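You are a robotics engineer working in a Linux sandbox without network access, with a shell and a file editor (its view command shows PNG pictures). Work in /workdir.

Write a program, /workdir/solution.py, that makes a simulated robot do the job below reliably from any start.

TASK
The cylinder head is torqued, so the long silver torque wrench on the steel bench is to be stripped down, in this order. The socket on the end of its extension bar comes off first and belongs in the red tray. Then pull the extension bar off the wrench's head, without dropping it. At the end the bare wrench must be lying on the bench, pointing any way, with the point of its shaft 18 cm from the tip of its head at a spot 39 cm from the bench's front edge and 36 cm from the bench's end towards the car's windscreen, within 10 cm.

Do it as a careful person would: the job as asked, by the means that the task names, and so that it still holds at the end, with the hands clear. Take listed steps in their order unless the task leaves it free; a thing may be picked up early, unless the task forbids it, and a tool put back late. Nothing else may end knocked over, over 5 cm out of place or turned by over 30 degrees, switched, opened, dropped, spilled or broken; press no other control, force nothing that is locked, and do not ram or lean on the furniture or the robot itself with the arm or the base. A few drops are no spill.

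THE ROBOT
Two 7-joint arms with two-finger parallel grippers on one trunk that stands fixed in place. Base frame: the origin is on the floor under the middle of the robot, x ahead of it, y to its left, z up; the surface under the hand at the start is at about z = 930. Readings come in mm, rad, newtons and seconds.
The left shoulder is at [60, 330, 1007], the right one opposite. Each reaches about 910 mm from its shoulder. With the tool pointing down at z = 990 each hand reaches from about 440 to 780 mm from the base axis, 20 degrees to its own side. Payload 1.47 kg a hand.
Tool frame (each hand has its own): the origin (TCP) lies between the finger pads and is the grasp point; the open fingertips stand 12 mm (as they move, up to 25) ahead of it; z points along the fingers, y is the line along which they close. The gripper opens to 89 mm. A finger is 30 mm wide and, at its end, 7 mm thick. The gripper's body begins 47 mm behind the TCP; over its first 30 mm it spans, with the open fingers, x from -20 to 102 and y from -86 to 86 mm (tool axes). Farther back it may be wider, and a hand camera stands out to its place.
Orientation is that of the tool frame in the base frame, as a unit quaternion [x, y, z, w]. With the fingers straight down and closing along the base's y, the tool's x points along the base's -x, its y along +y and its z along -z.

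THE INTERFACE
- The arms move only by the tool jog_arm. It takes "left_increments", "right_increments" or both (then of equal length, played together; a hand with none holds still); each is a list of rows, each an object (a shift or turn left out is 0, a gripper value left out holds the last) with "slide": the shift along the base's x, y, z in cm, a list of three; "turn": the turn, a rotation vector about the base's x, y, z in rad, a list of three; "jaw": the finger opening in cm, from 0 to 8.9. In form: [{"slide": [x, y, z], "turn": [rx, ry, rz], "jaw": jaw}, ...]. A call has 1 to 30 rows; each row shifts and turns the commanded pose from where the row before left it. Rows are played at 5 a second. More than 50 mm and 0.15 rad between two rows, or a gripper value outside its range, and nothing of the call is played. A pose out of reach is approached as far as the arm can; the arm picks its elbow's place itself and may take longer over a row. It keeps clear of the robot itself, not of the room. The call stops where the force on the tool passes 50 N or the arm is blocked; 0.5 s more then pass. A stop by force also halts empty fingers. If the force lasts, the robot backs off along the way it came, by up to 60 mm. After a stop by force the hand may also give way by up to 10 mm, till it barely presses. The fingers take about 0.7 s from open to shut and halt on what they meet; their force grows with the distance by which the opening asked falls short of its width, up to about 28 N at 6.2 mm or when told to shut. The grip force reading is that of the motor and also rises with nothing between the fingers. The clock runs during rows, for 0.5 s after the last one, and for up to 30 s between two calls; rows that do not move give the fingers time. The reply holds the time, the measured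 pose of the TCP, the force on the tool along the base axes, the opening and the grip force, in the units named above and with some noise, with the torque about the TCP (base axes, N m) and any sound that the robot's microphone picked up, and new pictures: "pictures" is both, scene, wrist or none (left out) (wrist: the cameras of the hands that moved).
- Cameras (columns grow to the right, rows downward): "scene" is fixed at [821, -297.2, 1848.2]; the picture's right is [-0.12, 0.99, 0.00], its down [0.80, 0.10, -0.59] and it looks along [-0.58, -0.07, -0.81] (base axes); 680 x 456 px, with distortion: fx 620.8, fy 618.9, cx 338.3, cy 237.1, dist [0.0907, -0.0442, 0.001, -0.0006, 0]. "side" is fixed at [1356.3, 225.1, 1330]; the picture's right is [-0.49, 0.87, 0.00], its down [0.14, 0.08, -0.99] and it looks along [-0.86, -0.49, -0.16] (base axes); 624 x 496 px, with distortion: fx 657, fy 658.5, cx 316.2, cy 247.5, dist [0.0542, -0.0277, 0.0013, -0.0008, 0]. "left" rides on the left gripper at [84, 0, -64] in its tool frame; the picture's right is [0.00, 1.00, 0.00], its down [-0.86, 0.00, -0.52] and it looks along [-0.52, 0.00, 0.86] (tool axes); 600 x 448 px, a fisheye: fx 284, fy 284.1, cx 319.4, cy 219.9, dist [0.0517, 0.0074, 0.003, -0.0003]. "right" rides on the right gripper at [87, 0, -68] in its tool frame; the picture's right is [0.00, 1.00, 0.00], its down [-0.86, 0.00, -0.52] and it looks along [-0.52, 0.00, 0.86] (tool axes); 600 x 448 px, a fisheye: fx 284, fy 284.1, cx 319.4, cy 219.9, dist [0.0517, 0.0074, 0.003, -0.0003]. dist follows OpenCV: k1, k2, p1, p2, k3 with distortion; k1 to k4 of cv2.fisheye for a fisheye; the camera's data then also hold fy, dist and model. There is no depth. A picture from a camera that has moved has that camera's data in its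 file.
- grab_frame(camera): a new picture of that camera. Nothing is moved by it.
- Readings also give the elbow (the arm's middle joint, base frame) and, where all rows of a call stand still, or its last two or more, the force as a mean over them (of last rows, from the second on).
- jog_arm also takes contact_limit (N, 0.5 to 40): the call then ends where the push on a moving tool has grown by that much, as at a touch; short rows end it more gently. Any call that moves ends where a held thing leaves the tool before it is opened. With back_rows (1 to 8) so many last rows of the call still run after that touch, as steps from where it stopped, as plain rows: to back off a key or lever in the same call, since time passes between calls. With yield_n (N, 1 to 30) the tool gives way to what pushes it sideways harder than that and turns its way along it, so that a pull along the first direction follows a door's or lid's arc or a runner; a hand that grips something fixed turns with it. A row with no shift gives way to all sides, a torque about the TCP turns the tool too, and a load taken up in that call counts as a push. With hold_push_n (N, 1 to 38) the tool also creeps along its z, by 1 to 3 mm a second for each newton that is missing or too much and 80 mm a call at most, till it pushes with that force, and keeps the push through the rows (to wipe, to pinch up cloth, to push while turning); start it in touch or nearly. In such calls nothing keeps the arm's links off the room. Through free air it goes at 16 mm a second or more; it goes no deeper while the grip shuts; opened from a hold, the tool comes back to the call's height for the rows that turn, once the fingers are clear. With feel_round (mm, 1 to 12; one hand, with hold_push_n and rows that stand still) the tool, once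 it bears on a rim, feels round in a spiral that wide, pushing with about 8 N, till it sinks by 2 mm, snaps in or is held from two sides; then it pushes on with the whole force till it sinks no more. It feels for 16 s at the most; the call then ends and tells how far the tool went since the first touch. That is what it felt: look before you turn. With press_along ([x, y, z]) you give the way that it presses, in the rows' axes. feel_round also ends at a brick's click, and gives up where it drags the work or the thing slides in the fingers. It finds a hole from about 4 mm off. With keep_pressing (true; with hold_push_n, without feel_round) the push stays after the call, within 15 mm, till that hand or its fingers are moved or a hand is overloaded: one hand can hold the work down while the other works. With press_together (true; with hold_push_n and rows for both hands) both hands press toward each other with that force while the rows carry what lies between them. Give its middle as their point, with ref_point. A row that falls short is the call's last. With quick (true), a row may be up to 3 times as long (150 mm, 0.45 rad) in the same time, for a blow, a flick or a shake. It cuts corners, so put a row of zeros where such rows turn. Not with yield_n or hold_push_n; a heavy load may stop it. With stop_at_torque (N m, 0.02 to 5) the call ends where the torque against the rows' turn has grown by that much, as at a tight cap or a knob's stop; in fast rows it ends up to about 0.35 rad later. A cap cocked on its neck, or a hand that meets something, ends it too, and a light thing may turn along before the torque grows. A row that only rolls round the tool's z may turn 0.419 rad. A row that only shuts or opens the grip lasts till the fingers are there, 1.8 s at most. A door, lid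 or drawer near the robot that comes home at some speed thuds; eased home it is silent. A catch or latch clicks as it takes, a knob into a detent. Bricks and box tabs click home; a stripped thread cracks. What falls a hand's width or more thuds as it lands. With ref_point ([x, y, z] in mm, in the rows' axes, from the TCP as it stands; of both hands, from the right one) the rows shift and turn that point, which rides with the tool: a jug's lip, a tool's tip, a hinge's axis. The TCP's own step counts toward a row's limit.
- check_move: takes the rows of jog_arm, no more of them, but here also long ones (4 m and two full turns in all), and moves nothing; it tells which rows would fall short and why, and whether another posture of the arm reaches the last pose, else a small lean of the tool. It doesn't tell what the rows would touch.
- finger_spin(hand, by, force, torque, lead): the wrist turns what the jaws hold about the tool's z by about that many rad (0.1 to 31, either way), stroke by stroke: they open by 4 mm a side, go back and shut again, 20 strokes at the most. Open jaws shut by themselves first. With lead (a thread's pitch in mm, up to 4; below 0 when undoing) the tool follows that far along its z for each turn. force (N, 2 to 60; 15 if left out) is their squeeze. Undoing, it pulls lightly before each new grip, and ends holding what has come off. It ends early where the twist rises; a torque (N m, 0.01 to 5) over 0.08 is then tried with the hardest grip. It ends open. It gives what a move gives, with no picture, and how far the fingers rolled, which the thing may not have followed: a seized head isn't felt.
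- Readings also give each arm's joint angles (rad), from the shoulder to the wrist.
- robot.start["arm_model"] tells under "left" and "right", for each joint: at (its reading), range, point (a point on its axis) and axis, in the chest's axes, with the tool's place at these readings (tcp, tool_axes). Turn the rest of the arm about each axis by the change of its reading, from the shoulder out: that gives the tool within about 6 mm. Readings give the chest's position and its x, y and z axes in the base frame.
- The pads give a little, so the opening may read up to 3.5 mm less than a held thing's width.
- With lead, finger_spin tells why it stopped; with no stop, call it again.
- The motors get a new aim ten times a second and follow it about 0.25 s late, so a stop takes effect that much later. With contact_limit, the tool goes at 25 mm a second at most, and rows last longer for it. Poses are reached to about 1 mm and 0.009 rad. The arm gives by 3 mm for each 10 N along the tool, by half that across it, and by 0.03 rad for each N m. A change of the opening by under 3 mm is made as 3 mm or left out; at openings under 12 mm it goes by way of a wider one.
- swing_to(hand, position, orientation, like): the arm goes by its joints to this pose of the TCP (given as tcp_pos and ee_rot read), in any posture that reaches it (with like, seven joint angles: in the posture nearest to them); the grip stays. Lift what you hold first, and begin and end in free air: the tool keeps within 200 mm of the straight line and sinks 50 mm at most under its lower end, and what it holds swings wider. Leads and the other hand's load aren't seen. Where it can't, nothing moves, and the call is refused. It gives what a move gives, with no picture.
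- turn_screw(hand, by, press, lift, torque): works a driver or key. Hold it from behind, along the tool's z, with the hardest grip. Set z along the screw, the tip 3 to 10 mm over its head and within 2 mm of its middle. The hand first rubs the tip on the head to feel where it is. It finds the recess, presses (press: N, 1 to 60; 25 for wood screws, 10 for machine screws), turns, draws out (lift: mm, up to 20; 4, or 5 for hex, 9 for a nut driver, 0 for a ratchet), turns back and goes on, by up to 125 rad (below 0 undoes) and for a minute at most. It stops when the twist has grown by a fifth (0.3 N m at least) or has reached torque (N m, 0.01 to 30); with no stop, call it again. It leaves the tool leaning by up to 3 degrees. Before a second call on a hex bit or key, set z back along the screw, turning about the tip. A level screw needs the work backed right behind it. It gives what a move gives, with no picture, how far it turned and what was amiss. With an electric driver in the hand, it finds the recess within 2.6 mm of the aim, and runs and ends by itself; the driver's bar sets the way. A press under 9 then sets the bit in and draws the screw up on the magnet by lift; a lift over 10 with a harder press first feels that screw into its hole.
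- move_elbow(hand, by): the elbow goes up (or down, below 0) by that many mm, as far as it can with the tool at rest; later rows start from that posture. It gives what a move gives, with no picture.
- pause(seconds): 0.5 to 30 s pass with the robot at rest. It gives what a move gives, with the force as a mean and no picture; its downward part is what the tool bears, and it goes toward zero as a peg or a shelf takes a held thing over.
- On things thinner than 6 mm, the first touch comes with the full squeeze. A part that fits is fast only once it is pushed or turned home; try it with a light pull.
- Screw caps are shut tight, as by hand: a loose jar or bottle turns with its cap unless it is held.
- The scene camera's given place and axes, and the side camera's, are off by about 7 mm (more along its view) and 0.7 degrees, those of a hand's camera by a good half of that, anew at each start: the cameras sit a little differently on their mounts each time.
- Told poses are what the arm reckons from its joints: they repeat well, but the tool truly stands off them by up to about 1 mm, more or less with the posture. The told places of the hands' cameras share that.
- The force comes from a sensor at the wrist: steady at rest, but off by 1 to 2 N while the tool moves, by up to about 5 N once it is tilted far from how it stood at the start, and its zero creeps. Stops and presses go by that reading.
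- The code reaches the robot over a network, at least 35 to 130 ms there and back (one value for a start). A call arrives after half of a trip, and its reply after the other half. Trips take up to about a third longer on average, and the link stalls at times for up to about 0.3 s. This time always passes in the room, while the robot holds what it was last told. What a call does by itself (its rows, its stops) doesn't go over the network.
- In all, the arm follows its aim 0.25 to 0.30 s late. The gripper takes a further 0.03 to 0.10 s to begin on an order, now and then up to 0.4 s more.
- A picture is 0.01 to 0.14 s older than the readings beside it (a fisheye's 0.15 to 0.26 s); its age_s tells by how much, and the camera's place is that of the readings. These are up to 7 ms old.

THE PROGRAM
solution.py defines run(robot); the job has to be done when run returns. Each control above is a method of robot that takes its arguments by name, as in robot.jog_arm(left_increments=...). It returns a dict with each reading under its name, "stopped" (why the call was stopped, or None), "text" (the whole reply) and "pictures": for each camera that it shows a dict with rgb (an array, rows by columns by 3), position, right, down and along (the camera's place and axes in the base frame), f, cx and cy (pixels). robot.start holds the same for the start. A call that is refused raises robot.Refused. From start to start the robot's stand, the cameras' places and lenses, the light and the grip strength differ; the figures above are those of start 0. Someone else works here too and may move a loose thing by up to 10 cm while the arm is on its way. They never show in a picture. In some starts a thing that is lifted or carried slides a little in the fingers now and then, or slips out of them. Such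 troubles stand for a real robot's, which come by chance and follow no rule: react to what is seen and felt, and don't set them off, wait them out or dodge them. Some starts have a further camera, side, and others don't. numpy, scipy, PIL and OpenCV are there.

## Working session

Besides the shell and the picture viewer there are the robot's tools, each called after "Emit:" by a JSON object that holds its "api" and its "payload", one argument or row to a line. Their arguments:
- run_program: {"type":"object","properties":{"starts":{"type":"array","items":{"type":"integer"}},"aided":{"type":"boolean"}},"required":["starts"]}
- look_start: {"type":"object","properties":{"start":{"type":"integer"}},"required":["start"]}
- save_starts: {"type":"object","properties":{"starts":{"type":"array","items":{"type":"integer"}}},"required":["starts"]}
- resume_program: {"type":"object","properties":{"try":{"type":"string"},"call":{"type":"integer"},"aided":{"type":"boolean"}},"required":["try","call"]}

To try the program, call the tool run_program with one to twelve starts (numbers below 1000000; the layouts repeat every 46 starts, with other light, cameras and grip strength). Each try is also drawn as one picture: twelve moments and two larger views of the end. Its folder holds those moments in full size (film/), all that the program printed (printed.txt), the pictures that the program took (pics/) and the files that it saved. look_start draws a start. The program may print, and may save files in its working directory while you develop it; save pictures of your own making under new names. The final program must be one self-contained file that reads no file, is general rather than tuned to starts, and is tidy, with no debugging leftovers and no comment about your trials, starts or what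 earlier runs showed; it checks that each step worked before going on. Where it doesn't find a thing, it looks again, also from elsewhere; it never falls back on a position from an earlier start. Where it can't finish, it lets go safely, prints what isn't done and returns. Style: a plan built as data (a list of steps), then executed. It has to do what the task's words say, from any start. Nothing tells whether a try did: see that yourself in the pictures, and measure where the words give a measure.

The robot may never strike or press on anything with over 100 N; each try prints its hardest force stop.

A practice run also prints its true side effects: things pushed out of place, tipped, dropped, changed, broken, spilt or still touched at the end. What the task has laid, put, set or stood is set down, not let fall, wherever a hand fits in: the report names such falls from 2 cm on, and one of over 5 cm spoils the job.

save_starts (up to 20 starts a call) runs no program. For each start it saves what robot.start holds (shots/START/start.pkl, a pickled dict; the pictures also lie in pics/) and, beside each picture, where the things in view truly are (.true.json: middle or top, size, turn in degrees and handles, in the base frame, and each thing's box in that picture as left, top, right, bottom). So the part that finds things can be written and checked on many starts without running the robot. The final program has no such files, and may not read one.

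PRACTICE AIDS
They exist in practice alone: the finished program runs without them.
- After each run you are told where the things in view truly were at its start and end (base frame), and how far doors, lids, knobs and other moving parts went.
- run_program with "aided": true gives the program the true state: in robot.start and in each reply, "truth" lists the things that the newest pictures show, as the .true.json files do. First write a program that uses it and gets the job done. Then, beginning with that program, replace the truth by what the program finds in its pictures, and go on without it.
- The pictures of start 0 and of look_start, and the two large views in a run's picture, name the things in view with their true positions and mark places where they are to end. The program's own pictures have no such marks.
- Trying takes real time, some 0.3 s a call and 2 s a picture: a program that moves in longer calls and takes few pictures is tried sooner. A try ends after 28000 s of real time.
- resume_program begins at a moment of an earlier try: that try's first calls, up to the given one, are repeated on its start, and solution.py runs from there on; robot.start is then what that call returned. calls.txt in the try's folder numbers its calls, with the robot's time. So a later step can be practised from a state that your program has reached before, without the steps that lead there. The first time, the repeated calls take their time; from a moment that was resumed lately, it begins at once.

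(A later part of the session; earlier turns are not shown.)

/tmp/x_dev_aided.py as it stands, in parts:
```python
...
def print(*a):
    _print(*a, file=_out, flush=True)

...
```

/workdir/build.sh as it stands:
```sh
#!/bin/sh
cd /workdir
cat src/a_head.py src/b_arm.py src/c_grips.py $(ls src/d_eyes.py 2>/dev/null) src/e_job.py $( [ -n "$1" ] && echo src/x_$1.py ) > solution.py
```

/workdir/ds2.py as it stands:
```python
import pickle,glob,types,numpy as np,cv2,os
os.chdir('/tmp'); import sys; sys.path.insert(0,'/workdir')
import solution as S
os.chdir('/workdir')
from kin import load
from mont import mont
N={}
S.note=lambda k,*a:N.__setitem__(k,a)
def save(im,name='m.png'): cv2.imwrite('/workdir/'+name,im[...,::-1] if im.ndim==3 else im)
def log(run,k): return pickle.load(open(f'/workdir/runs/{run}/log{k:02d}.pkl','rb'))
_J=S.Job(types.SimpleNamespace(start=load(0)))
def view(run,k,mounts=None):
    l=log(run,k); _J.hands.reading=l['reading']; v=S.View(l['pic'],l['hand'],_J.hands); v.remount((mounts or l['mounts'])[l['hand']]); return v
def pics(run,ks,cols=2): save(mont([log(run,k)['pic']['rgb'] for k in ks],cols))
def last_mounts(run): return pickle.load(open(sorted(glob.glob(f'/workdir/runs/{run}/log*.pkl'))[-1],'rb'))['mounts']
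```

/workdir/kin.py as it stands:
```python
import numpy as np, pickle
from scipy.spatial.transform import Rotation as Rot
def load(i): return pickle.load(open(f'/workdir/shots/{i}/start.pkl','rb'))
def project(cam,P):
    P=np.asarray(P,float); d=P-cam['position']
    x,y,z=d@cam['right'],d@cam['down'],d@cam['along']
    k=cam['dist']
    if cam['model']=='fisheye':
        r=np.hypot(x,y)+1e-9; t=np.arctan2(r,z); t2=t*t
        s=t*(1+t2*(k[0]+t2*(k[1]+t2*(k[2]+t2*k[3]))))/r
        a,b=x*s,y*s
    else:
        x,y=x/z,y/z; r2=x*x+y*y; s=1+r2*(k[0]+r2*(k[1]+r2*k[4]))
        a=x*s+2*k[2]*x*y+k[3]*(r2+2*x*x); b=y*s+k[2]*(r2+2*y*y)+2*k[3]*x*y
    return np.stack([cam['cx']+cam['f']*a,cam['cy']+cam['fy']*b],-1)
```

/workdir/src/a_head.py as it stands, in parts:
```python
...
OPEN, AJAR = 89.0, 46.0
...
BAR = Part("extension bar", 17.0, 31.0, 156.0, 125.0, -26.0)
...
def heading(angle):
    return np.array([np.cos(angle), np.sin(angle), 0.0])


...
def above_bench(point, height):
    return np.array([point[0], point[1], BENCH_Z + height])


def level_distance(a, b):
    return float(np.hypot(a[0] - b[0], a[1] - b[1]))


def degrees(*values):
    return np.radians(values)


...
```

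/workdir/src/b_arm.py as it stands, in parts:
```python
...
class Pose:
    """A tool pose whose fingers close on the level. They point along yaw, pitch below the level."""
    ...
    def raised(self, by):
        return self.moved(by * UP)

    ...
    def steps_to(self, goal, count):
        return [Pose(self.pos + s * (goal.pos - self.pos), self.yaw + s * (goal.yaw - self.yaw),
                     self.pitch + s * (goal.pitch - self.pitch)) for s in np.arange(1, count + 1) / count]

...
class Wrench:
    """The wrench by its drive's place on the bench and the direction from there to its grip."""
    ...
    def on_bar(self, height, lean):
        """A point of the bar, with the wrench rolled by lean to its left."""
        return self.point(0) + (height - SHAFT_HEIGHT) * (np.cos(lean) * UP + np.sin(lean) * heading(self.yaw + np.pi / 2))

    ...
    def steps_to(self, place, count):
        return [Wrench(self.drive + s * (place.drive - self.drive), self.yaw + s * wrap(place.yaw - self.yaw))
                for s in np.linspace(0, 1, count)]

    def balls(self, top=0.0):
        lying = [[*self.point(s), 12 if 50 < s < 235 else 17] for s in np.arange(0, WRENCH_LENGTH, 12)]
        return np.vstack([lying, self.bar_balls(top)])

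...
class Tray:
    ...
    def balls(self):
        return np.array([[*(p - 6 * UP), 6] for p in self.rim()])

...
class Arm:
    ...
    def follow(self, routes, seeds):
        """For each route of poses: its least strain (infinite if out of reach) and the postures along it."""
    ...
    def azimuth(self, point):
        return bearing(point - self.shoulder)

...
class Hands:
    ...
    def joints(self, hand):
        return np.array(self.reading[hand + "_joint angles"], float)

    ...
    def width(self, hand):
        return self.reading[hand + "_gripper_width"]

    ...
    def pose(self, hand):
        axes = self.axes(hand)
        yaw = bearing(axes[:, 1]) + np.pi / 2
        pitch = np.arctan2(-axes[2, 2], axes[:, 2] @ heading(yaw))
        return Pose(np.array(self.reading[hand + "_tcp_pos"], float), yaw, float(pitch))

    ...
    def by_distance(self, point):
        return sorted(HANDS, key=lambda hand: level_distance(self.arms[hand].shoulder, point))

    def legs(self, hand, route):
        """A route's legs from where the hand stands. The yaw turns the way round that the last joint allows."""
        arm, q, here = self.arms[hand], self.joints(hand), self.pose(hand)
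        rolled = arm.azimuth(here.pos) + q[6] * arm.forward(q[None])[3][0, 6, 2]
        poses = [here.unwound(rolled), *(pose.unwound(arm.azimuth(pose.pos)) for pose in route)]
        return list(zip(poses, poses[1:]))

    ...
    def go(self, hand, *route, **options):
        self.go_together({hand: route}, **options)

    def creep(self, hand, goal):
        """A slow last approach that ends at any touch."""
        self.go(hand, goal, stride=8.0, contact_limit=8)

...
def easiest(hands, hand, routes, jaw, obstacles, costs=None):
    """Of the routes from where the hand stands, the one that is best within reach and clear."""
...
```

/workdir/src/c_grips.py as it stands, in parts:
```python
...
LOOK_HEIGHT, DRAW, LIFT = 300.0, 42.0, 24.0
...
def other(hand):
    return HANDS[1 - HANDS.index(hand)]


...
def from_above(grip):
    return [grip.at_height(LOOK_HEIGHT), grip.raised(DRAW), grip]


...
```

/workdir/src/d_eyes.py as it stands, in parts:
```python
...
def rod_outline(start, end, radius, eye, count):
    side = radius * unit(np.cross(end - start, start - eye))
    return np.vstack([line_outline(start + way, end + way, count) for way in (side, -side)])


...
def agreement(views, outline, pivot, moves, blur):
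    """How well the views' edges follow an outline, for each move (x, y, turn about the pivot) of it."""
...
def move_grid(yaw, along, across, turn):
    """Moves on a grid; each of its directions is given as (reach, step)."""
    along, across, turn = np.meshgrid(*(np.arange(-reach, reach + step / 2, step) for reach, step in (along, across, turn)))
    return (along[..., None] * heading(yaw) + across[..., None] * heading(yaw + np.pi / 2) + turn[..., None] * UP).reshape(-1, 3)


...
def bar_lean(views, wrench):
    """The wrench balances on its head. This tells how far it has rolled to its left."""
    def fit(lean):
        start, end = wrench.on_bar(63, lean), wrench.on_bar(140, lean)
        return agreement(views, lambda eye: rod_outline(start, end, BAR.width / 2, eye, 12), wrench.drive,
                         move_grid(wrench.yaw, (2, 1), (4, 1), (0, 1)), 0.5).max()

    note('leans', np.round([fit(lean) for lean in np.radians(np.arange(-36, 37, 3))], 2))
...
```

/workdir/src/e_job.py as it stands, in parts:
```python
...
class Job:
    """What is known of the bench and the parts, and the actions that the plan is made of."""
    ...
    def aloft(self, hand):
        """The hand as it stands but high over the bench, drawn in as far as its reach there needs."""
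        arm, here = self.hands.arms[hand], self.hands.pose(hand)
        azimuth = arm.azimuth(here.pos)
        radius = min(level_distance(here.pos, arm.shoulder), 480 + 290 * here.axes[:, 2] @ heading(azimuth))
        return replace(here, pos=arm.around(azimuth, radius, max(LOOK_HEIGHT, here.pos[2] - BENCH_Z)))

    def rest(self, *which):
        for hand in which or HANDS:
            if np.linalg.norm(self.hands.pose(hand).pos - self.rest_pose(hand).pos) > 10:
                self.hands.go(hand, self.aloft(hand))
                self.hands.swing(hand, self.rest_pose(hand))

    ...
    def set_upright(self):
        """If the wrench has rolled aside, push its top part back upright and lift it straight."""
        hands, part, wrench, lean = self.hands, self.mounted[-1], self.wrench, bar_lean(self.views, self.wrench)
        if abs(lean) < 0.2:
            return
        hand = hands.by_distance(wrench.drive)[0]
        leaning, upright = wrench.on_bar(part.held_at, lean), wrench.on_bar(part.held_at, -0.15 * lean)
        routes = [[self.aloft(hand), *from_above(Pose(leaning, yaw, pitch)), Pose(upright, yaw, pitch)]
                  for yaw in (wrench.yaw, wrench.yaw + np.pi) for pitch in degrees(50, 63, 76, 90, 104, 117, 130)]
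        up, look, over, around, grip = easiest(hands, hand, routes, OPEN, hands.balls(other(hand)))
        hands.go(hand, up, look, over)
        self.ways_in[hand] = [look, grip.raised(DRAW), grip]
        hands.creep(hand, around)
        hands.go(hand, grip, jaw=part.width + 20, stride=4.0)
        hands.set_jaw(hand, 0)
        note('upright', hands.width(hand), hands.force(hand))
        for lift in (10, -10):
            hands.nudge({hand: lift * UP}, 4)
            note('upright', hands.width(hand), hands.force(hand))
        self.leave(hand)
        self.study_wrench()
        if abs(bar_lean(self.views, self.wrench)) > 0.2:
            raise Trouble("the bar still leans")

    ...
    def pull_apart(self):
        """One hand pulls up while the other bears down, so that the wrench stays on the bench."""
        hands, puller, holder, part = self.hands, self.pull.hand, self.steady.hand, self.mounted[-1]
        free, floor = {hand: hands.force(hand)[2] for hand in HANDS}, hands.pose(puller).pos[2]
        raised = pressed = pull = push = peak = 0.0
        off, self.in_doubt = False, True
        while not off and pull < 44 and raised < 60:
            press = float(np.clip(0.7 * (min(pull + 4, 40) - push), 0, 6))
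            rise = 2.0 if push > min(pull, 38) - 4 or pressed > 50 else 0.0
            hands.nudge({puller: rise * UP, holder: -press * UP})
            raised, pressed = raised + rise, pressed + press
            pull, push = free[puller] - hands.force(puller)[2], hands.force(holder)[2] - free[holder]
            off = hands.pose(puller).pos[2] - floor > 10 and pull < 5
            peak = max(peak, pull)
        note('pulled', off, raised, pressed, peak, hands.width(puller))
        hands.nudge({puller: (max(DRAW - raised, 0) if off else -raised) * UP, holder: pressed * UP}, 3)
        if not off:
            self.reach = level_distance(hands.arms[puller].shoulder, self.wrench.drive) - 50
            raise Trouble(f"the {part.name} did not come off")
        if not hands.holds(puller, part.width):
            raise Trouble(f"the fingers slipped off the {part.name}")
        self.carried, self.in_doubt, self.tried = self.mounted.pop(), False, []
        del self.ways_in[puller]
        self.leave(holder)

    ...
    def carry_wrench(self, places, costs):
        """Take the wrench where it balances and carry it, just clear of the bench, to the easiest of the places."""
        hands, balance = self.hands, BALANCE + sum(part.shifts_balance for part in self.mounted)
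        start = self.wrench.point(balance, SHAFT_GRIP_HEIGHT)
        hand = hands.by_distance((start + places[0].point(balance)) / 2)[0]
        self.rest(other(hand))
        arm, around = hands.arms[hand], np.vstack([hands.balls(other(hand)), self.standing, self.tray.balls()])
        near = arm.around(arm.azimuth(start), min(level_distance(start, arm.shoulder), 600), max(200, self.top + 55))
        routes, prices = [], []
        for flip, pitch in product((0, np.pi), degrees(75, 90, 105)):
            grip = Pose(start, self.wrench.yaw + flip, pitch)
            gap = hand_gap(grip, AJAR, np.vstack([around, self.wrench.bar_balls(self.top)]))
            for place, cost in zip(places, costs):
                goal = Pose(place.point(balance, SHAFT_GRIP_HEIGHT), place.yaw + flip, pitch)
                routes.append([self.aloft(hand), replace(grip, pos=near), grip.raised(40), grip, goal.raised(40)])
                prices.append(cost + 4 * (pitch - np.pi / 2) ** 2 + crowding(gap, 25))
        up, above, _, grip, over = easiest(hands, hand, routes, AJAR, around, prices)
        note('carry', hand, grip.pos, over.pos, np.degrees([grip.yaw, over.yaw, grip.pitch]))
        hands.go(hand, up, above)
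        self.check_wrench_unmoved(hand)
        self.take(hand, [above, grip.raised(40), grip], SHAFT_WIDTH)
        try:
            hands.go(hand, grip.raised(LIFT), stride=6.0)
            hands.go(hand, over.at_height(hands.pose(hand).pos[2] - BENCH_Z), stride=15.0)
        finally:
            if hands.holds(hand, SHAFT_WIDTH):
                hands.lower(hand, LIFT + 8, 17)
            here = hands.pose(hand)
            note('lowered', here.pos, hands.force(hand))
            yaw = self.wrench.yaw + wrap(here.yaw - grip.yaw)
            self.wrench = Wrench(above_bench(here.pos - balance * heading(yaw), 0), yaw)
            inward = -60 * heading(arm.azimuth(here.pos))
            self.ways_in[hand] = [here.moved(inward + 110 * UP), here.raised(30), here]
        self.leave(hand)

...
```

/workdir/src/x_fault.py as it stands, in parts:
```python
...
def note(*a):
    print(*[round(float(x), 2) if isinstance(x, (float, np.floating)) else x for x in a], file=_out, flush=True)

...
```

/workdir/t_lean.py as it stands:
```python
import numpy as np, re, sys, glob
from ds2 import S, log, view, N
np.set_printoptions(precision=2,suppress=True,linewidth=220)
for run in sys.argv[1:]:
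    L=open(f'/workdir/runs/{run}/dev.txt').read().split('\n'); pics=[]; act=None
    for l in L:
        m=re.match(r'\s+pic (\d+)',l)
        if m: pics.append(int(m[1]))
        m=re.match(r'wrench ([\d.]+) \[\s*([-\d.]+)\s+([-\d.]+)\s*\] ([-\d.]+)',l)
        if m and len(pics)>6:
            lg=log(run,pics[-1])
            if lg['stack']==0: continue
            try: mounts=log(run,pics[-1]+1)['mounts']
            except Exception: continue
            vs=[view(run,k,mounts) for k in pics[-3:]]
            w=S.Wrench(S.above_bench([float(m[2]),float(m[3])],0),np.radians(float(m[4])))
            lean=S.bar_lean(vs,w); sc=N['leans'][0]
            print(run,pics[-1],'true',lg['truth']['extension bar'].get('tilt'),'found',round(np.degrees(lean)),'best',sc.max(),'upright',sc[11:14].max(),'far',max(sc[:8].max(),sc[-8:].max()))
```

Emit:
{"api": "run_program", "payload": {
  "starts": [0,1,2,3,4,5,6,7,8,9,10,11],
  "aided": true
}}

```text
start 0: the program ran to its end; ended at 312 s after 164 calls; force stops 0; side effects: none; picture: runs/021_start0/film.png
truly, at the start (base frame, mm): extension bar middle [425.0, -426.0, 1024.0], turned -135.0 degrees; socket middle [425.0, -427.0, 1091.0], turned -135.0 degrees; red tray middle [230.0, -428.0, 941.0], turned -135.0 degrees; torque wrench middle [315.0, -534.0, 956.0], turned -135.0 degrees; steel bench middle top [389.0, -672.0, 930.0], turned -135.0 degrees; cam bearing cap middle [551.0, -629.0, 941.0], turned -126.0 degrees; cam bearing cap middle [499.0, -696.0, 941.0], turned -139.0 degrees; cam bearing cap middle [617.0, -575.0, 941.0], turned -149.0 degrees; cam bearing cap middle [436.0, -754.0, 941.0], turned -118.0 degrees; torque wrench grip middle [145.0, -704.0, 947.0], turned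 to 360.0 degrees (shut 0.0, open 2448.0)
truly, at the end (base frame, mm): extension bar middle [368.0, -308.0, 992.0], turned -117.0 degrees; socket middle [229.0, -427.0, 953.0], turned -135.0 degrees; red tray middle [230.0, -428.0, 941.0], turned -135.0 degrees; torque wrench middle [401.0, -686.0, 956.0], turned -135.0 degrees; steel bench middle top [389.0, -672.0, 930.0], turned -135.0 degrees
truly, parts that move: torque wrench grip turns from 0 (shut) to 2448 (open) degrees: 360 at the start, 360 to 360 on the way, 360 at the end
Done.

start 1: the program ran to its end; ended at 266 s after 169 calls; force stops 0; side effects: none; picture: runs/021_start1/film.png
truly, at the start (base frame, mm): extension bar middle [355.0, 495.0, 1024.0], turned -45.0 degrees; socket middle [356.0, 496.0, 1091.0], turned -45.0 degrees; red tray middle [357.0, 302.0, 941.0], turned -46.0 degrees; torque wrench middle [463.0, 386.0, 956.0], turned -45.0 degrees; steel bench middle top [601.0, 460.0, 930.0], turned -45.0 degrees
truly, at the end (base frame, mm): extension bar middle [268.0, 407.0, 947.0], turned -44.0 degrees; socket middle [222.0, 359.0, 943.0], turned -44.0 degrees; red tray middle [357.0, 302.0, 941.0], turned -46.0 degrees; torque wrench middle [426.0, 348.0, 949.0], turned -44.0 degrees; steel bench middle top [601.0, 460.0, 930.0], turned -45.0 degrees
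truly, parts that move: torque wrench grip turns from 0 (shut) to 2448 (open) degrees: 360 at the start, 359.1 to 360 on the way, 359.1 at the end; torque wrench reverse lever turns from -28 (shut) to 28 (open) degrees: -6 at the start, -6 to -6 on the way, -6 at the end
set_upright: the wrench was not found
study_wrench: the wrench was not found
study_wrench: the wrench was not found
study_wrench: the wrench was not found
survey: the bench, the tray and the wrench were not all found
Not done: find the bench, the tray and the wrench; pull the socket off the extension bar; put the socket in the red tray; pull the extension bar off the wrench; lay the wrench at its spot; look the work over and take the hands clear

start 2: the program ran to its end; ended at 211 s after 118 calls; force stops 0; side effects: none; picture: runs/021_start2/film.png
truly, at the start (base frame, mm): extension bar middle [601.0, 49.0, 1024.0], turned -90.0 degrees; socket middle [602.0, 49.0, 1091.0], turned -90.0 degrees; red tray middle [465.0, -90.0, 941.0], turned -90.0 degrees; torque wrench middle [600.0, -105.0, 956.0], turned -90.0 degrees; steel bench middle top [750.0, -150.0, 930.0], turned -90.0 degrees; torque wrench grip middle [600.0, -346.0, 947.0], turned to 360.0 degrees (shut 0.0, open 2448.0)
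truly, at the end (base frame, mm): extension bar middle [644.0, 49.0, 1017.0], turned -91.0 degrees; socket middle [464.0, -91.0, 953.0], turned -92.0 degrees; red tray middle [465.0, -90.0, 941.0], turned -90.0 degrees; torque wrench middle [614.0, -104.0, 955.0], turned -91.0 degrees; steel bench middle top [750.0, -150.0, 930.0], turned -90.0 degrees; torque wrench grip middle [608.0, -345.0, 947.0], turned to 360.0 degrees (shut 0.0, open 2448.0)
truly, parts that move: torque wrench grip turns from 0 (shut) to 2448 (open) degrees: 360 at the start, 360 to 360 on the way, 360 at the end
set_upright: the left hand has no clear way there
set_upright: the left hand has no clear way there
set_upright: the left hand has no clear way there
set_upright: the left hand has no clear way there
set_upright: the left hand has no clear way there
Not done: pull the extension bar off the wrench; lay the wrench at its spot; look the work over and take the hands clear

start 3: the program ran to its end; ended at 327 s after 162 calls; force stops 0; side effects: none; picture: runs/021_start3/film.png
truly, at the start (base frame, mm): extension bar middle [425.0, -426.0, 1024.0], turned -135.0 degrees; socket middle [425.0, -427.0, 1091.0], turned -135.0 degrees; red tray middle [230.0, -428.0, 941.0], turned -135.0 degrees; torque wrench middle [315.0, -534.0, 956.0], turned -135.0 degrees; steel bench middle top [389.0, -672.0, 930.0], turned -135.0 degrees
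truly, at the end (base frame, mm): extension bar middle [469.0, -290.0, 992.0], turned -113.0 degrees; socket middle [233.0, -431.0, 953.0], turned -135.0 degrees; red tray middle [230.0, -428.0, 941.0], turned -135.0 degrees; torque wrench middle [405.0, -668.0, 956.0], turned -132.0 degrees; steel bench middle top [389.0, -672.0, 930.0], turned -135.0 degrees
truly, parts that move: torque wrench grip turns from 0 (shut) to 2448 (open) degrees: 360 at the start, 360 to 360 on the way, 360 at the end
Done.

start 4: the program ran to its end; ended at 344 s after 183 calls; force stops 0; side effects: none; picture: runs/021_start4/film.png
truly, at the start (base frame, mm): extension bar middle [355.0, 495.0, 1024.0], turned -45.0 degrees; socket middle [356.0, 496.0, 1091.0], turned -45.0 degrees; red tray middle [358.0, 302.0, 941.0], turned -46.0 degrees; torque wrench middle [463.0, 386.0, 956.0], turned -45.0 degrees; steel bench middle top [601.0, 460.0, 930.0], turned -45.0 degrees
truly, at the end (base frame, mm): extension bar middle [307.0, 629.0, 992.0], turned -27.0 degrees; socket middle [359.0, 301.0, 953.0], turned -46.0 degrees; red tray middle [358.0, 302.0, 941.0], turned -46.0 degrees; torque wrench middle [585.0, 443.0, 956.0], turned -47.0 degrees; steel bench middle top [601.0, 460.0, 930.0], turned -45.0 degrees
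truly, parts that move: torque wrench grip turns from 0 (shut) to 2448 (open) degrees: 360 at the start, 360 to 360.1 on the way, 360.1 at the end
line_up: the wrench is not where it was
Done.

start 5: the program ran to its end; ended at 317 s after 211 calls; force stops 0; side effects: none; picture: runs/021_start5/film.png
truly, at the start (base frame, mm): extension bar middle [601.0, 49.0, 1024.0], turned -90.0 degrees; socket middle [602.0, 49.0, 1091.0], turned -90.0 degrees; red tray middle [465.0, -90.0, 941.0], turned -90.0 degrees; torque wrench middle [600.0, -105.0, 956.0], turned -90.0 degrees; steel bench middle top [750.0, -150.0, 930.0], turned -90.0 degrees; torque wrench grip middle [600.0, -346.0, 947.0], turned to 360.0 degrees (shut 0.0, open 2448.0)
truly, at the end (base frame, mm): extension bar middle [658.0, 161.0, 947.0], turned -74.0 degrees; socket middle [722.0, 179.0, 943.0], turned -74.0 degrees; red tray middle [465.0, -90.0, 941.0], turned -90.0 degrees; torque wrench middle [636.0, -6.0, 949.0], turned -74.0 degrees; steel bench middle top [750.0, -150.0, 930.0], turned -90.0 degrees
truly, parts that move: torque wrench grip turns from 0 (shut) to 2448 (open) degrees: 360 at the start, 360 to 360.1 on the way, 360.1 at the end; torque wrench reverse lever turns from -28 (shut) to 28 (open) degrees: 27.9 at the start, 27.9 to 27.9 on the way, 27.9 at the end
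line_up: the wrench is not where it was
study_wrench: the wrench was not found
survey: the bench, the tray and the wrench were not all found
survey: the bench, the tray and the wrench were not all found
survey: the bench, the tray and the wrench were not all found
survey: the bench, the tray and the wrench were not all found
Not done: find the bench, the tray and the wrench; pull the socket off the extension bar; put the socket in the red tray; pull the extension bar off the wrench; lay the wrench at its spot; look the work over and take the hands clear

start 6: the program ran to its end; ended at 390 s after 194 calls; force stops 0; side effects: none; picture: runs/021_start6/film.png
truly, at the start (base frame, mm): extension bar middle [425.0, -426.0, 1024.0], turned -135.0 degrees; socket middle [425.0, -427.0, 1091.0], turned -135.0 degrees; red tray middle [230.0, -428.0, 941.0], turned -135.0 degrees; torque wrench middle [315.0, -534.0, 956.0], turned -135.0 degrees; steel bench middle top [389.0, -672.0, 930.0], turned -135.0 degrees
truly, at the end (base frame, mm): extension bar middle [520.0, -220.0, 992.0], turned -109.0 degrees; socket middle [230.0, -429.0, 953.0], turned -126.0 degrees; red tray middle [230.0, -428.0, 941.0], turned -135.0 degrees; torque wrench middle [405.0, -673.0, 956.0], turned -126.0 degrees; steel bench middle top [389.0, -672.0, 930.0], turned -135.0 degrees
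truly, parts that move: torque wrench grip turns from 0 (shut) to 2448 (open) degrees: 360 at the start, 360 to 360.1 on the way, 360.1 at the end
line_up: the wrench is not where it was
Done.

start 7: the program ran to its end; ended at 390 s after 193 calls; force stops 0; side effects: none; picture: runs/021_start7/film.png
truly, at the start (base frame, mm): extension bar middle [355.0, 495.0, 1024.0], turned -45.0 degrees; socket middle [356.0, 496.0, 1091.0], turned -45.0 degrees; red tray middle [355.0, 306.0, 941.0], turned -47.0 degrees; torque wrench middle [463.0, 386.0, 956.0], turned -45.0 degrees; steel bench middle top [601.0, 460.0, 930.0], turned -45.0 degrees
truly, at the end (base frame, mm): extension bar middle [206.0, 539.0, 992.0], turned -20.0 degrees; socket middle [355.0, 305.0, 953.0], turned -146.0 degrees; red tray middle [355.0, 306.0, 941.0], turned -47.0 degrees; torque wrench middle [589.0, 469.0, 956.0], turned -46.0 degrees; steel bench middle top [601.0, 460.0, 930.0], turned -45.0 degrees
truly, parts that move: torque wrench grip turns from 0 (shut) to 2448 (open) degrees: 360 at the start, 360 to 360 on the way, 360 at the end
line_up: the wrench is not where it was
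Done.

start 8: the program ran to its end; ended at 309 s after 201 calls; force stops 0; side effects: none; picture: runs/021_start8/film.png
truly, at the start (base frame, mm): extension bar middle [601.0, 49.0, 1024.0], turned -90.0 degrees; socket middle [602.0, 49.0, 1091.0], turned -90.0 degrees; red tray middle [465.0, -90.0, 941.0], turned -90.0 degrees; torque wrench middle [600.0, -105.0, 956.0], turned -90.0 degrees; steel bench middle top [750.0, -150.0, 930.0], turned -90.0 degrees
truly, at the end (base frame, mm): extension bar middle [481.0, 48.0, 947.0], turned -90.0 degrees; socket middle [415.0, 48.0, 943.0], turned -90.0 degrees; red tray middle [465.0, -90.0, 941.0], turned -90.0 degrees; torque wrench middle [549.0, -106.0, 949.0], turned -90.0 degrees; steel bench middle top [750.0, -150.0, 930.0], turned -90.0 degrees; torque wrench grip middle [558.0, -347.0, 947.0], turned to 358.6 degrees (shut 0.0, open 2448.0)
truly, parts that move: torque wrench grip turns from 0 (shut) to 2448 (open) degrees: 360 at the start, 358.6 to 360 on the way, 358.6 at the end; torque wrench reverse lever turns from -28 (shut) to 28 (open) degrees: 27.2 at the start, 27.2 to 27.2 on the way, 27.2 at the end
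line_up: the wrench is not where it was
study_wrench: the wrench was not found
survey: the bench, the tray and the wrench were not all found
survey: the bench, the tray and the wrench were not all found
survey: the bench, the tray and the wrench were not all found
survey: the bench, the tray and the wrench were not all found
Not done: find the bench, the tray and the wrench; pull the socket off the extension bar; put the socket in the red tray; pull the extension bar off the wrench; lay the wrench at its spot; look the work over and take the hands clear

start 9: the program ran to its end; ended at 339 s after 173 calls; force stops 0; side effects: none; picture: runs/021_start9/film.png
truly, at the start (base frame, mm): extension bar middle [425.0, -426.0, 1024.0], turned -135.0 degrees; socket middle [425.0, -427.0, 1091.0], turned -135.0 degrees; red tray middle [230.0, -428.0, 941.0], turned -135.0 degrees; torque wrench middle [315.0, -534.0, 956.0], turned -135.0 degrees; steel bench middle top [389.0, -672.0, 930.0], turned -135.0 degrees
truly, at the end (base frame, mm): extension bar middle [448.0, -259.0, 992.0], turned -121.0 degrees; socket middle [230.0, -427.0, 953.0], turned -135.0 degrees; red tray middle [230.0, -428.0, 941.0], turned -135.0 degrees; torque wrench middle [376.0, -659.0, 956.0], turned -123.0 degrees; steel bench middle top [389.0, -672.0, 930.0], turned -135.0 degrees
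truly, parts that move: torque wrench grip turns from 0 (shut) to 2448 (open) degrees: 360 at the start, 360 to 360 on the way, 360 at the end
line_up: the wrench is not where it was
Done.

start 10: the program ran to its end; ended at 398 s after 214 calls; force stops 0; side effects: none; picture: runs/021_start10/film.png
truly, at the start (base frame, mm): extension bar middle [355.0, 495.0, 1024.0], turned -45.0 degrees; socket middle [356.0, 496.0, 1091.0], turned -45.0 degrees; red tray middle [356.0, 305.0, 941.0], turned -47.0 degrees; torque wrench middle [463.0, 386.0, 956.0], turned -45.0 degrees; steel bench middle top [601.0, 460.0, 930.0], turned -45.0 degrees; cam bearing cap middle [558.0, 622.0, 941.0], turned -36.0 degrees; cam bearing cap middle [504.0, 688.0, 941.0], turned -59.0 degrees; cam bearing cap middle [626.0, 569.0, 941.0], turned -49.0 degrees; cam bearing cap middle [684.0, 507.0, 941.0], turned -28.0 degrees; torque wrench grip middle [633.0, 215.0, 947.0], turned to 360.0 degrees (shut 0.0, open 2448.0)
truly, at the end (base frame, mm): extension bar middle [163.0, 557.0, 992.0], turned -20.0 degrees; socket middle [354.0, 302.0, 953.0], turned -45.0 degrees; red tray middle [355.0, 303.0, 941.0], turned -46.0 degrees; torque wrench middle [389.0, 383.0, 956.0], turned -47.0 degrees; steel bench middle top [601.0, 460.0, 930.0], turned -45.0 degrees
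truly, parts that move: torque wrench grip turns from 0 (shut) to 2448 (open) degrees: 360 at the start, 360 to 360.1 on the way, 360.1 at the end
line_up: the wrench is not where it was
lay_wrench_at_spot: the left hand has no clear way there
lay_wrench_at_spot: the left hand has no clear way there
lay_wrench_at_spot: the left hand has no clear way there
lay_wrench_at_spot: the left hand has no clear way there
lay_wrench_at_spot: the left hand has no clear way there
Not done: lay the wrench at its spot; look the work over and take the hands clear

start 11: the program ran to its end; ended at 402 s after 209 calls; force stops 0; side effects: none; picture: runs/021_start11/film.png
truly, at the start (base frame, mm): extension bar middle [601.0, 49.0, 1024.0], turned -90.0 degrees; socket middle [602.0, 49.0, 1091.0], turned -90.0 degrees; red tray middle [465.0, -90.0, 941.0], turned -90.0 degrees; torque wrench middle [600.0, -105.0, 956.0], turned -90.0 degrees; steel bench middle top [750.0, -150.0, 930.0], turned -90.0 degrees
truly, at the end (base frame, mm): extension bar middle [571.0, 229.0, 992.0], turned -80.0 degrees; socket middle [464.0, -88.0, 953.0], turned -111.0 degrees; red tray middle [465.0, -90.0, 941.0], turned -90.0 degrees; torque wrench middle [723.0, -143.0, 956.0], turned -90.0 degrees; steel bench middle top [750.0, -150.0, 930.0], turned -90.0 degrees
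truly, parts that move: torque wrench grip turns from 0 (shut) to 2448 (open) degrees: 360 at the start, 360 to 360 on the way, 360 at the end
line_up: the wrench is not where it was
Done.
```

```bash
cd /workdir && for s in 0 1 3 4 5 10; do echo == $s; grep -v "pic " runs/021_start$s/dev.txt | cut -c1-200 | grep -E "upright|TIPPED|DEV|carry|places|lowered|stand at|MOVED.*(bar|wrench)" | head -24; done
```

```text
== 0
TIPPED BY DEV
   MOVED 48.2 extension bar [425.0, -426.0, 1024.0] -> [452.0, -453.0, 1017.0] -135.0 25
   MOVED 48.2 torque wrench [315.0, -534.0, 956.0] -> [323.0, -541.0, 955.0] -135.0 25
-- 58 set_upright
upright 23.1 [0.1 0.2 0.3]
upright 23.1 [-0.6  0.  -9.7]
upright 23.1 [ 1.5  2.7 -3.9]
   MOVED 89.2 extension bar [452.0, -453.0, 1017.0] -> [427.0, -426.0, 1024.0] -135.0 1
   MOVED 89.2 torque wrench [323.0, -541.0, 955.0] -> [317.0, -534.0, 956.0] -135.0 1
-- 180 set_upright
stand at [ 369.71 -306.73 1024.  ]
   MOVED 247.0 extension bar [428.0, -427.0, 1024.0] -> [368.0, -308.0, 992.0] -117.0 0
carry right [ 295.46 -559.04  959.  ] [ 376.43 -707.72  999.  ] [224.63 224.63  90.  ]
lowered [ 377.3 -708.3  959.5] [-1.7  3.3  1.7]
   MOVED 294.2 torque wrench [319.0, -536.0, 956.0] -> [401.0, -686.0, 956.0] -135.0 1
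== 1
TIPPED BY DEV
   MOVED 48.6 extension bar [355.0, 495.0, 1024.0] -> [321.0, 461.0, 1018.0] -44.0 23
   MOVED 48.6 torque wrench [463.0, 386.0, 956.0] -> [451.0, 374.0, 955.0] -44.0 23
-- 59 set_upright
upright 23.2 [-2.5  0.   0.4]
upright 23.2 [ -0.8  -0.5 -10.6]
upright 23.2 [-3.8  2.4 -2.1]
   MOVED 87.0 extension bar [321.0, 461.0, 1018.0] -> [268.0, 407.0, 947.0] -44.0 94
   MOVED 87.0 torque wrench [451.0, 374.0, 955.0] -> [426.0, 348.0, 949.0] -44.0 94
== 3
-- 44 set_upright
TIPPED BY DEV
   MOVED 135.6 extension bar [426.0, -426.0, 1024.0] -> [388.0, -390.0, 1018.0] -133.0 23
   MOVED 135.6 torque wrench [316.0, -534.0, 956.0] -> [302.0, -520.0, 955.0] -133.0 23
-- 146 set_upright
upright 16.4 [ 0.9 -0.4  0. ]
upright 16.4 [-0.5 -0.6 -9.5]
upright 16.4 [ 0.3  0.3 -6.2]
   MOVED 177.4 extension bar [388.0, -390.0, 1018.0] -> [409.0, -409.0, 1024.0] -132.0 2
stand at [ 468.48 -288.74 1024.  ]
   MOVED 255.0 extension bar [409.0, -409.0, 1024.0] -> [469.0, -290.0, 992.0] -113.0 0
carry right [ 282.49 -549.52  959.  ] [ 380.87 -692.81  999.  ] [227.78 227.78  90.  ]
lowered [ 381.9 -693.1  959.4] [-2.8  2.6  3. ]
   MOVED 304.9 torque wrench [306.0, -525.0, 956.0] -> [405.0, -668.0, 956.0] -132.0 2
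== 4
-- 40 set_upright
-- 119 set_upright
TIPPED BY DEV
   MOVED 151.2 extension bar [357.0, 497.0, 1024.0] -> [392.0, 530.0, 1017.0] -47.0 24
   MOVED 151.2 torque wrench [465.0, 387.0, 956.0] -> [477.0, 398.0, 955.0] -47.0 24
-- 178 set_upright
upright 16.4 [-1.1 -1.2  0.3]
upright 16.4 [ 0.6 -0.8 -9. ]
upright 16.4 [-0.7  1.3 -7.6]
   MOVED 206.5 extension bar [392.0, 530.0, 1017.0] -> [369.0, 509.0, 1024.0] -47.0 1
stand at [ 308.68  627.58 1024.  ]
   MOVED 280.4 extension bar [369.0, 509.0, 1024.0] -> [307.0, 629.0, 992.0] -27.0 0
carry left [494.39 368.47 959.  ] [606.38 416.63 999.  ] [312.63 312.63  90.  ]
lowered [607.4 416.7 959.7] [-3.9 -0.9  1.4]
   MOVED 324.9 torque wrench [473.0, 396.0, 956.0] -> [585.0, 443.0, 956.0] -47.0 1
== 5
-- 40 set_upright
carry right [ 601.76 -104.98  959.  ] [620.39 -10.21 999.  ] [449.48 469.48  75.  ]
lowered [621.9 -10.3 960.4] [ 0.2  0.6 -6.9]
MOVED BY DEV
   MOVED 91.2 extension bar [601.0, 49.0, 1024.0] -> [658.0, 161.0, 947.0] -74.0 94
   MOVED 91.2 torque wrench [600.0, -105.0, 956.0] -> [636.0, -6.0, 949.0] -74.0 94
== 10
-- 39 set_upright
-- 122 set_upright
carry left [468.84 382.13 959.  ] [388.84 372.13 999.  ] [314.8 314.8  90. ]
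lowered [389.3 372.7 969. ] [  0.4  -0.3 -10.5]
MOVED BY DEV
   MOVED 168.1 extension bar [356.0, 497.0, 1024.0] -> [306.0, 517.0, 1017.0] -46.0 24
   MOVED 168.1 torque wrench [464.0, 387.0, 956.0] -> [393.0, 386.0, 955.0] -46.0 24
-- 196 set_upright
upright 16.5 [-2.4 -0.7  0.1]
upright 16.5 [ 0.3 -0.3 -9.4]
upright 16.5 [-0.4  0.4 -1.3]
   MOVED 224.1 extension bar [306.0, 517.0, 1017.0] -> [284.0, 496.0, 1024.0] -47.0 1
stand at [ 163.3   555.46 1024.  ]
   MOVED 298.8 extension bar [284.0, 496.0, 1024.0] -> [163.0, 557.0, 992.0] -20.0 0
```

View /workdir/runs/021_start10/film.png

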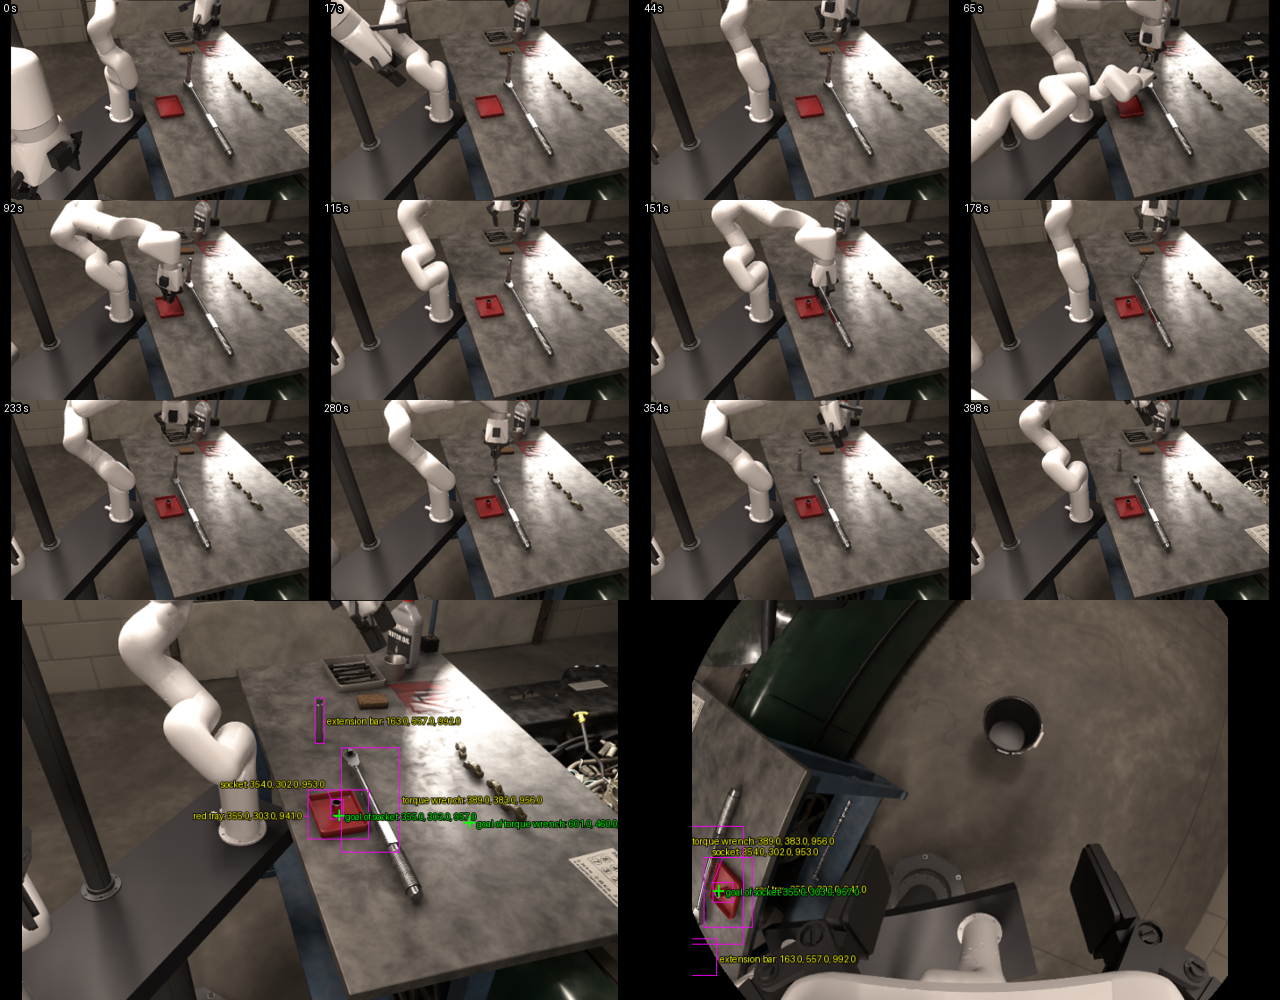

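```bash
cd /workdir && python - <<'EOF'
def sub(path, old, new):
    t=open(path).read(); assert t.count(old)==1,(path,old,t.count(old)); open(path,'w').write(t.replace(old,new))
sub('src/e_job.py','''    def rest(self, *which):''','''    def hovering(self, hand, pose):
        """The pose raised just clear of the wrench's parts, and drawn in if it is far out."""
        arm = self.hands.arms[hand]
        radius = min(level_distance(pose.pos, arm.shoulder), 600)
        return replace(pose, pos=arm.around(arm.azimuth(pose.pos), radius, max(200, self.top + 55)))

    def rest(self, *which):''')
sub('src/e_job.py','''        routes = [[self.aloft(hand), *from_above(Pose(leaning, yaw, pitch)), Pose(upright, yaw, pitch)]
                  for yaw in (wrench.yaw, wrench.yaw + np.pi) for pitch in degrees(50, 63, 76, 90, 104, 117, 130)]
        up, look, over, around, grip = easiest(hands, hand, routes, OPEN, hands.balls(other(hand)))
        hands.go(hand, up, look, over)
        self.ways_in[hand] = [look, grip.raised(DRAW), grip]
        hands.creep(hand, around)
''','''        forks = [Pose(leaning, wrench.yaw + flip, pitch) for flip in (0, np.pi) for pitch in np.radians(np.arange(50, 131, 10))]
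        routes = [[self.aloft(hand), self.hovering(hand, fork), fork.raised(60), fork, replace(fork, pos=upright)] for fork in forks]
        *way_in, fork, grip = easiest(hands, hand, routes, OPEN, hands.balls(other(hand)))
        hands.go(hand, *way_in)
        self.ways_in[hand] = [way_in[1], grip.raised(60), grip]
        hands.creep(hand, fork)
''')
sub('src/e_job.py','''        arm, around = hands.arms[hand], np.vstack([hands.balls(other(hand)), self.standing, self.tray.balls()])
        near = arm.around(arm.azimuth(start), min(level_distance(start, arm.shoulder), 600), max(200, self.top + 55))
''','''        around = np.vstack([hands.balls(other(hand)), self.standing, self.tray.balls()])
''')
sub('src/e_job.py','replace(grip, pos=near)','self.hovering(hand, grip)')
sub('src/e_job.py','-60 * heading(arm.azimuth(here.pos))','-60 * heading(hands.arms[hand].azimuth(here.pos))')
EOF
./build.sh dev; cat > t_up.py <<'EOF'
import numpy as np, types, re
from ds2 import S, log
from kin import load
import glob
run='021_start2'
k=len(glob.glob(f'/workdir/runs/{run}/log*.pkl'))-1
J=S.Job(types.SimpleNamespace(start=load(2))); J.hands.reading=log(run,k)['reading']
J.mounted=[S.BAR]; H=J.hands
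for drive,lean in (((613,49),0.42),((591,49),-0.42)):
  w=S.Wrench(S.above_bench(drive,0),np.radians(-90.5)); J.wrench=w
  for hand in S.HANDS:
    leaning, upright = w.on_bar(125, lean), w.on_bar(125, -0.15 * lean)
    forks = [S.Pose(leaning, w.yaw + flip, pitch) for flip in (0, np.pi) for pitch in np.radians(np.arange(40, 131, 10))]
    routes = [[J.aloft(hand), J.hovering(hand, fork), fork.raised(60), fork, S.replace(fork, pos=upright)] for fork in forks]
    paths = [[pose for a, b in H.legs(hand, route) for pose in a.steps_to(b, 6)] for route in routes]
    st,_=H.arms[hand].follow(paths,H.joints(hand)[None]); print(hand,leaning.round(),st.round(1))
EOF
python t_up.py; python - <<'EOF'
import re
t=open('/workdir/t_lean.py').read().replace("lg['truth']['extension bar'].get('tilt')","lg['truth'].get('extension bar',{}).get('tilt')"); open('/workdir/t_lean.py','w').write(t)
EOF
python t_lean.py $(ls -d runs/01[1-4]_* | xargs -n1 basename) 2>&1 | awk '{print $1,$2,$4,$6,$8,$10,$12, $10-$12}' | sort -k8 -g > /tmp/lean.txt; wc -l /tmp/lean.txt; head -8 /tmp/lean.txt
```

```text
left [ 655.   49. 1046.] [0.  0.  0.  1.2 inf inf inf inf inf inf inf inf inf inf inf inf inf inf inf inf]
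right [ 655.   49. 1046.] [inf inf inf inf inf inf inf inf 2.1 0.2 0.1 0.1 2.1 inf inf inf inf inf inf inf]
left [ 549.   49. 1046.] [0.1 0.  0.  0.  0.  0.  1.3 inf inf inf inf inf inf inf 1.5 1.1 1.3 1.7 2.  2.7]
right [ 549.   49. 1046.] [inf inf inf inf inf inf 0.5 0.4 0.3 0.2 0.1 0.  0.  0.  0.1 inf inf inf inf inf]
57 /tmp/lean.txt
013_start110 27 None -36 0.0 0.0 0.0 0
013_start110 41 None -6 0.23 0.23 0.11 0.12
013_start110 13 None -3 0.26 0.26 0.12 0.14
012_start103 8 None -3 0.31 0.31 0.12 0.19
012_start271828 8 None 0 0.34 0.34 0.15 0.19
012_start2007 8 None 0 0.29 0.29 0.09 0.2
013_start109 8 None 0 0.33 0.33 0.13 0.2
014_start2 8 1 0 0.34 0.34 0.14 0.2
```

```bash
cd /workdir && python - <<'EOF'
def sub(path, old, new):
    t=open(path).read(); assert t.count(old)==1,(path,old,t.count(old)); open(path,'w').write(t.replace(old,new))
sub('src/d_eyes.py','''        return agreement(views, lambda eye: rod_outline(start, end, BAR.width / 2, eye, 12), wrench.drive,
                         move_grid(wrench.yaw, (2, 1), (4, 1), (0, 1)), 0.5).max()
''','''        scores = agreement(views, lambda eye: rod_outline(start, end, BAR.width / 2, eye, 12), wrench.drive, moves, 0.5)
        return scores.max() - 0.3 * abs(lean)
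''')
sub('src/d_eyes.py','''    def fit(lean):
''','''    moves = move_grid(wrench.yaw, (2, 1), (4, 1), (0, 1))

    def fit(lean):
''')
sub('src/e_job.py','''        hand = hands.by_distance(wrench.drive)[0]
        leaning''','''        hand = hands.by_distance(wrench.drive)[0]
        self.rest(other(hand))
        leaning''')
sub('src/e_job.py','raised = pressed = pull = push = peak = 0.0','raised = pressed = pull = push = 0.0')
sub('src/e_job.py','''            peak = max(peak, pull)
''','''            note('   pull', round(pull, 1), round(push, 1))
''')
sub('src/e_job.py',"note('pulled', off, raised, pressed, peak, hands.width(puller))","note('pulled', off, raised, pressed, 0, hands.width(puller))")
EOF
cat > final.sh <<'EOF'
#!/bin/sh
cd /workdir
cat src/a_head.py src/b_arm.py src/c_grips.py src/d_eyes.py src/e_job.py | grep -vE '^\s*(note|dev_hook|debug_grips)\(' > ${1:-solution.py}
EOF
chmod +x final.sh; ./final.sh /tmp/final.py; python -m pyflakes /tmp/final.py 2>&1 | head; python -m pycodestyle --max-line-length=120 /tmp/final.py 2>&1 | head -5; awk 'length>120{print NR": "length}' /tmp/final.py | tr '\n' ' '; wc -l /tmp/final.py; which black ruff flake8 autopep8
python - <<'EOF'
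import ast,re,collections
t=open('/tmp/final.py').read(); tree=ast.parse(t)
names=[n.name for n in ast.walk(tree) if isinstance(n,(ast.FunctionDef,ast.ClassDef))]
names+=[x.id for n in tree.body if isinstance(n,ast.Assign) for tg in n.targets for x in ast.walk(tg) if isinstance(x,ast.Name)]
names+=[a.asname or a.name for n in tree.body if isinstance(n,(ast.Import,ast.ImportFrom)) for a in n.names]
names+=list({n.attr for n in ast.walk(tree) if isinstance(n,ast.Attribute) and isinstance(n.ctx,ast.Store)})
print([n for n in names if len(re.findall(r'\b'+n+r'\b',t))<2])
EOF
```

```text
python3.13: No module named pyflakes
python3.13: No module named pycodestyle
135: 123 266: 124 622: 124 658: 127 666: 127 675: 127 714: 125 724: 121 756: 124 799: 121 829: 124 837: 124 838: 129 888: 121 921: 130 1099: 128 1100: 133 1212: 134 1255: 133 1314: 123 1315: 127 1337: 129 1415 /tmp/final.py
[]which: no black in (/usr/local/sbin:/usr/local/bin:/usr/sbin:/usr/bin:/sbin:/bin)
which: no ruff in (/usr/local/sbin:/usr/local/bin:/usr/sbin:/usr/bin:/sbin:/bin)
which: no flake8 in (/usr/local/sbin:/usr/local/bin:/usr/sbin:/usr/bin:/sbin:/bin)
which: no autopep8 in (/usr/local/sbin:/usr/local/bin:/usr/sbin:/usr/bin:/sbin:/bin)
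```

```bash
cd /workdir && awk 'length>120 && $0 !~ /^ *note\(/ {print FILENAME":"FNR": "$0}' src/[a-e]_*.py
```

```text
src/b_arm.py:52:         return self.point(0) + (height - SHAFT_HEIGHT) * (np.cos(lean) * UP + np.sin(lean) * heading(self.yaw + np.pi / 2))
src/b_arm.py:183:             step = (rates @ np.linalg.solve(rates.transpose(0, 2, 1) @ rates + 0.002 * np.eye(6), error[..., None]))[..., 0]
src/d_eyes.py:50:         pixels = (np.stack(np.meshgrid(np.arange(1.5, columns, 4), np.arange(1.5, rows, 4)), -1) - self.centre) / self.focal
src/d_eyes.py:86:         usable = (view.sample(view.seen, points) > 0.99) & steep & (bench.inset(points) > 0) & (blurred(detail ** 2, 3) < 0.01)
src/d_eyes.py:94:             matches.append([(view, (points[0, 0] + step * np.pad(place[sure], ((0, 0), (0, 1))) - view.position) @ view.axes.T)
src/d_eyes.py:103:                                      / (a.position[2] + b.position[2] - 2 * BENCH_Z) for (a, rays_a), (b, rays_b) in matches)])
src/d_eyes.py:142:         whole = cv2.boxFilter(image, -1, (right - left + 1, bottom - top + 1), anchor=(0, 0), borderType=cv2.BORDER_CONSTANT)
src/d_eyes.py:152:                 found = (value, self.points.mean((0, 1)) + along * heading(yaw) + across * heading(yaw + np.pi / 2), yaw)
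src/d_eyes.py:186:     chart, half = Chart(views, near, 2 * within + WRENCH_LENGTH + 100, SHAFT_HEIGHT, 4.0), (WRENCH_LENGTH + HEAD_RADIUS) / 2
src/d_eyes.py:230:     lines = [line_outline(wrench.point(corners[0][0] + 12, BAR.foot), wrench.point(corners[-1][0] - 8, BAR.foot), 6, -1)]
src/d_eyes.py:260:         found = view.sample(layers, points + moves[:, None] * [1, 1, 0] + moves[:, None, 2:] * np.cross(UP, points - pivot))
src/d_eyes.py:268:     along, across, turn = np.meshgrid(*(np.arange(-reach, reach + step / 2, step) for reach, step in (along, across, turn)))
src/d_eyes.py:269:     return (along[..., None] * heading(yaw) + across[..., None] * heading(yaw + np.pi / 2) + turn[..., None] * UP).reshape(-1, 3)
src/d_eyes.py:322:     return cv2.morphologyEx(blurred(chart.busy, 2), cv2.MORPH_OPEN, cv2.getStructuringElement(cv2.MORPH_ELLIPSE, (7, 7)))
src/d_eyes.py:357:         lines *= chart.turned((1 - chart.red) * (np.linalg.norm(chart.points - above_bench(near, 17), axis=2) < within + 25), yaw)
src/e_job.py:170:         forks = [Pose(leaning, wrench.yaw + flip, pitch) for flip in (0, np.pi) for pitch in np.radians(np.arange(50, 131, 10))]
src/e_job.py:171:         routes = [[self.aloft(hand), self.hovering(hand, fork), fork.raised(60), fork, replace(fork, pos=upright)] for fork in forks]
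src/e_job.py:291:         grips = ranked_grips(self.hands, hand, routes, SOCKET.width + 14, np.vstack([self.tray.balls(), self.wrench.balls(self.top)]),
src/e_job.py:334:         costs = 6 * short_of(room, 100) ** 2 + 6 * short_of(berth, 140) ** 2 + np.linalg.norm((spots - now.pos)[:, :2], axis=1) / 300
src/e_job.py:396:         places = [Wrench(drive, yaw) for drive in level_grid(self.wrench.drive, 300, 0, 30).reshape(-1, 3) for yaw in yaws]
src/e_job.py:397:         near, far = np.sort([[level_distance(arm.shoulder, place.drive) for arm in hands.arms.values()] for place in places]).T
src/e_job.py:420:         costs = self.place_costs(places) + [2 * (level_distance(mark, spot) / 50) ** 2 + 3 * abs(turn) for mark, turn in choices]
```

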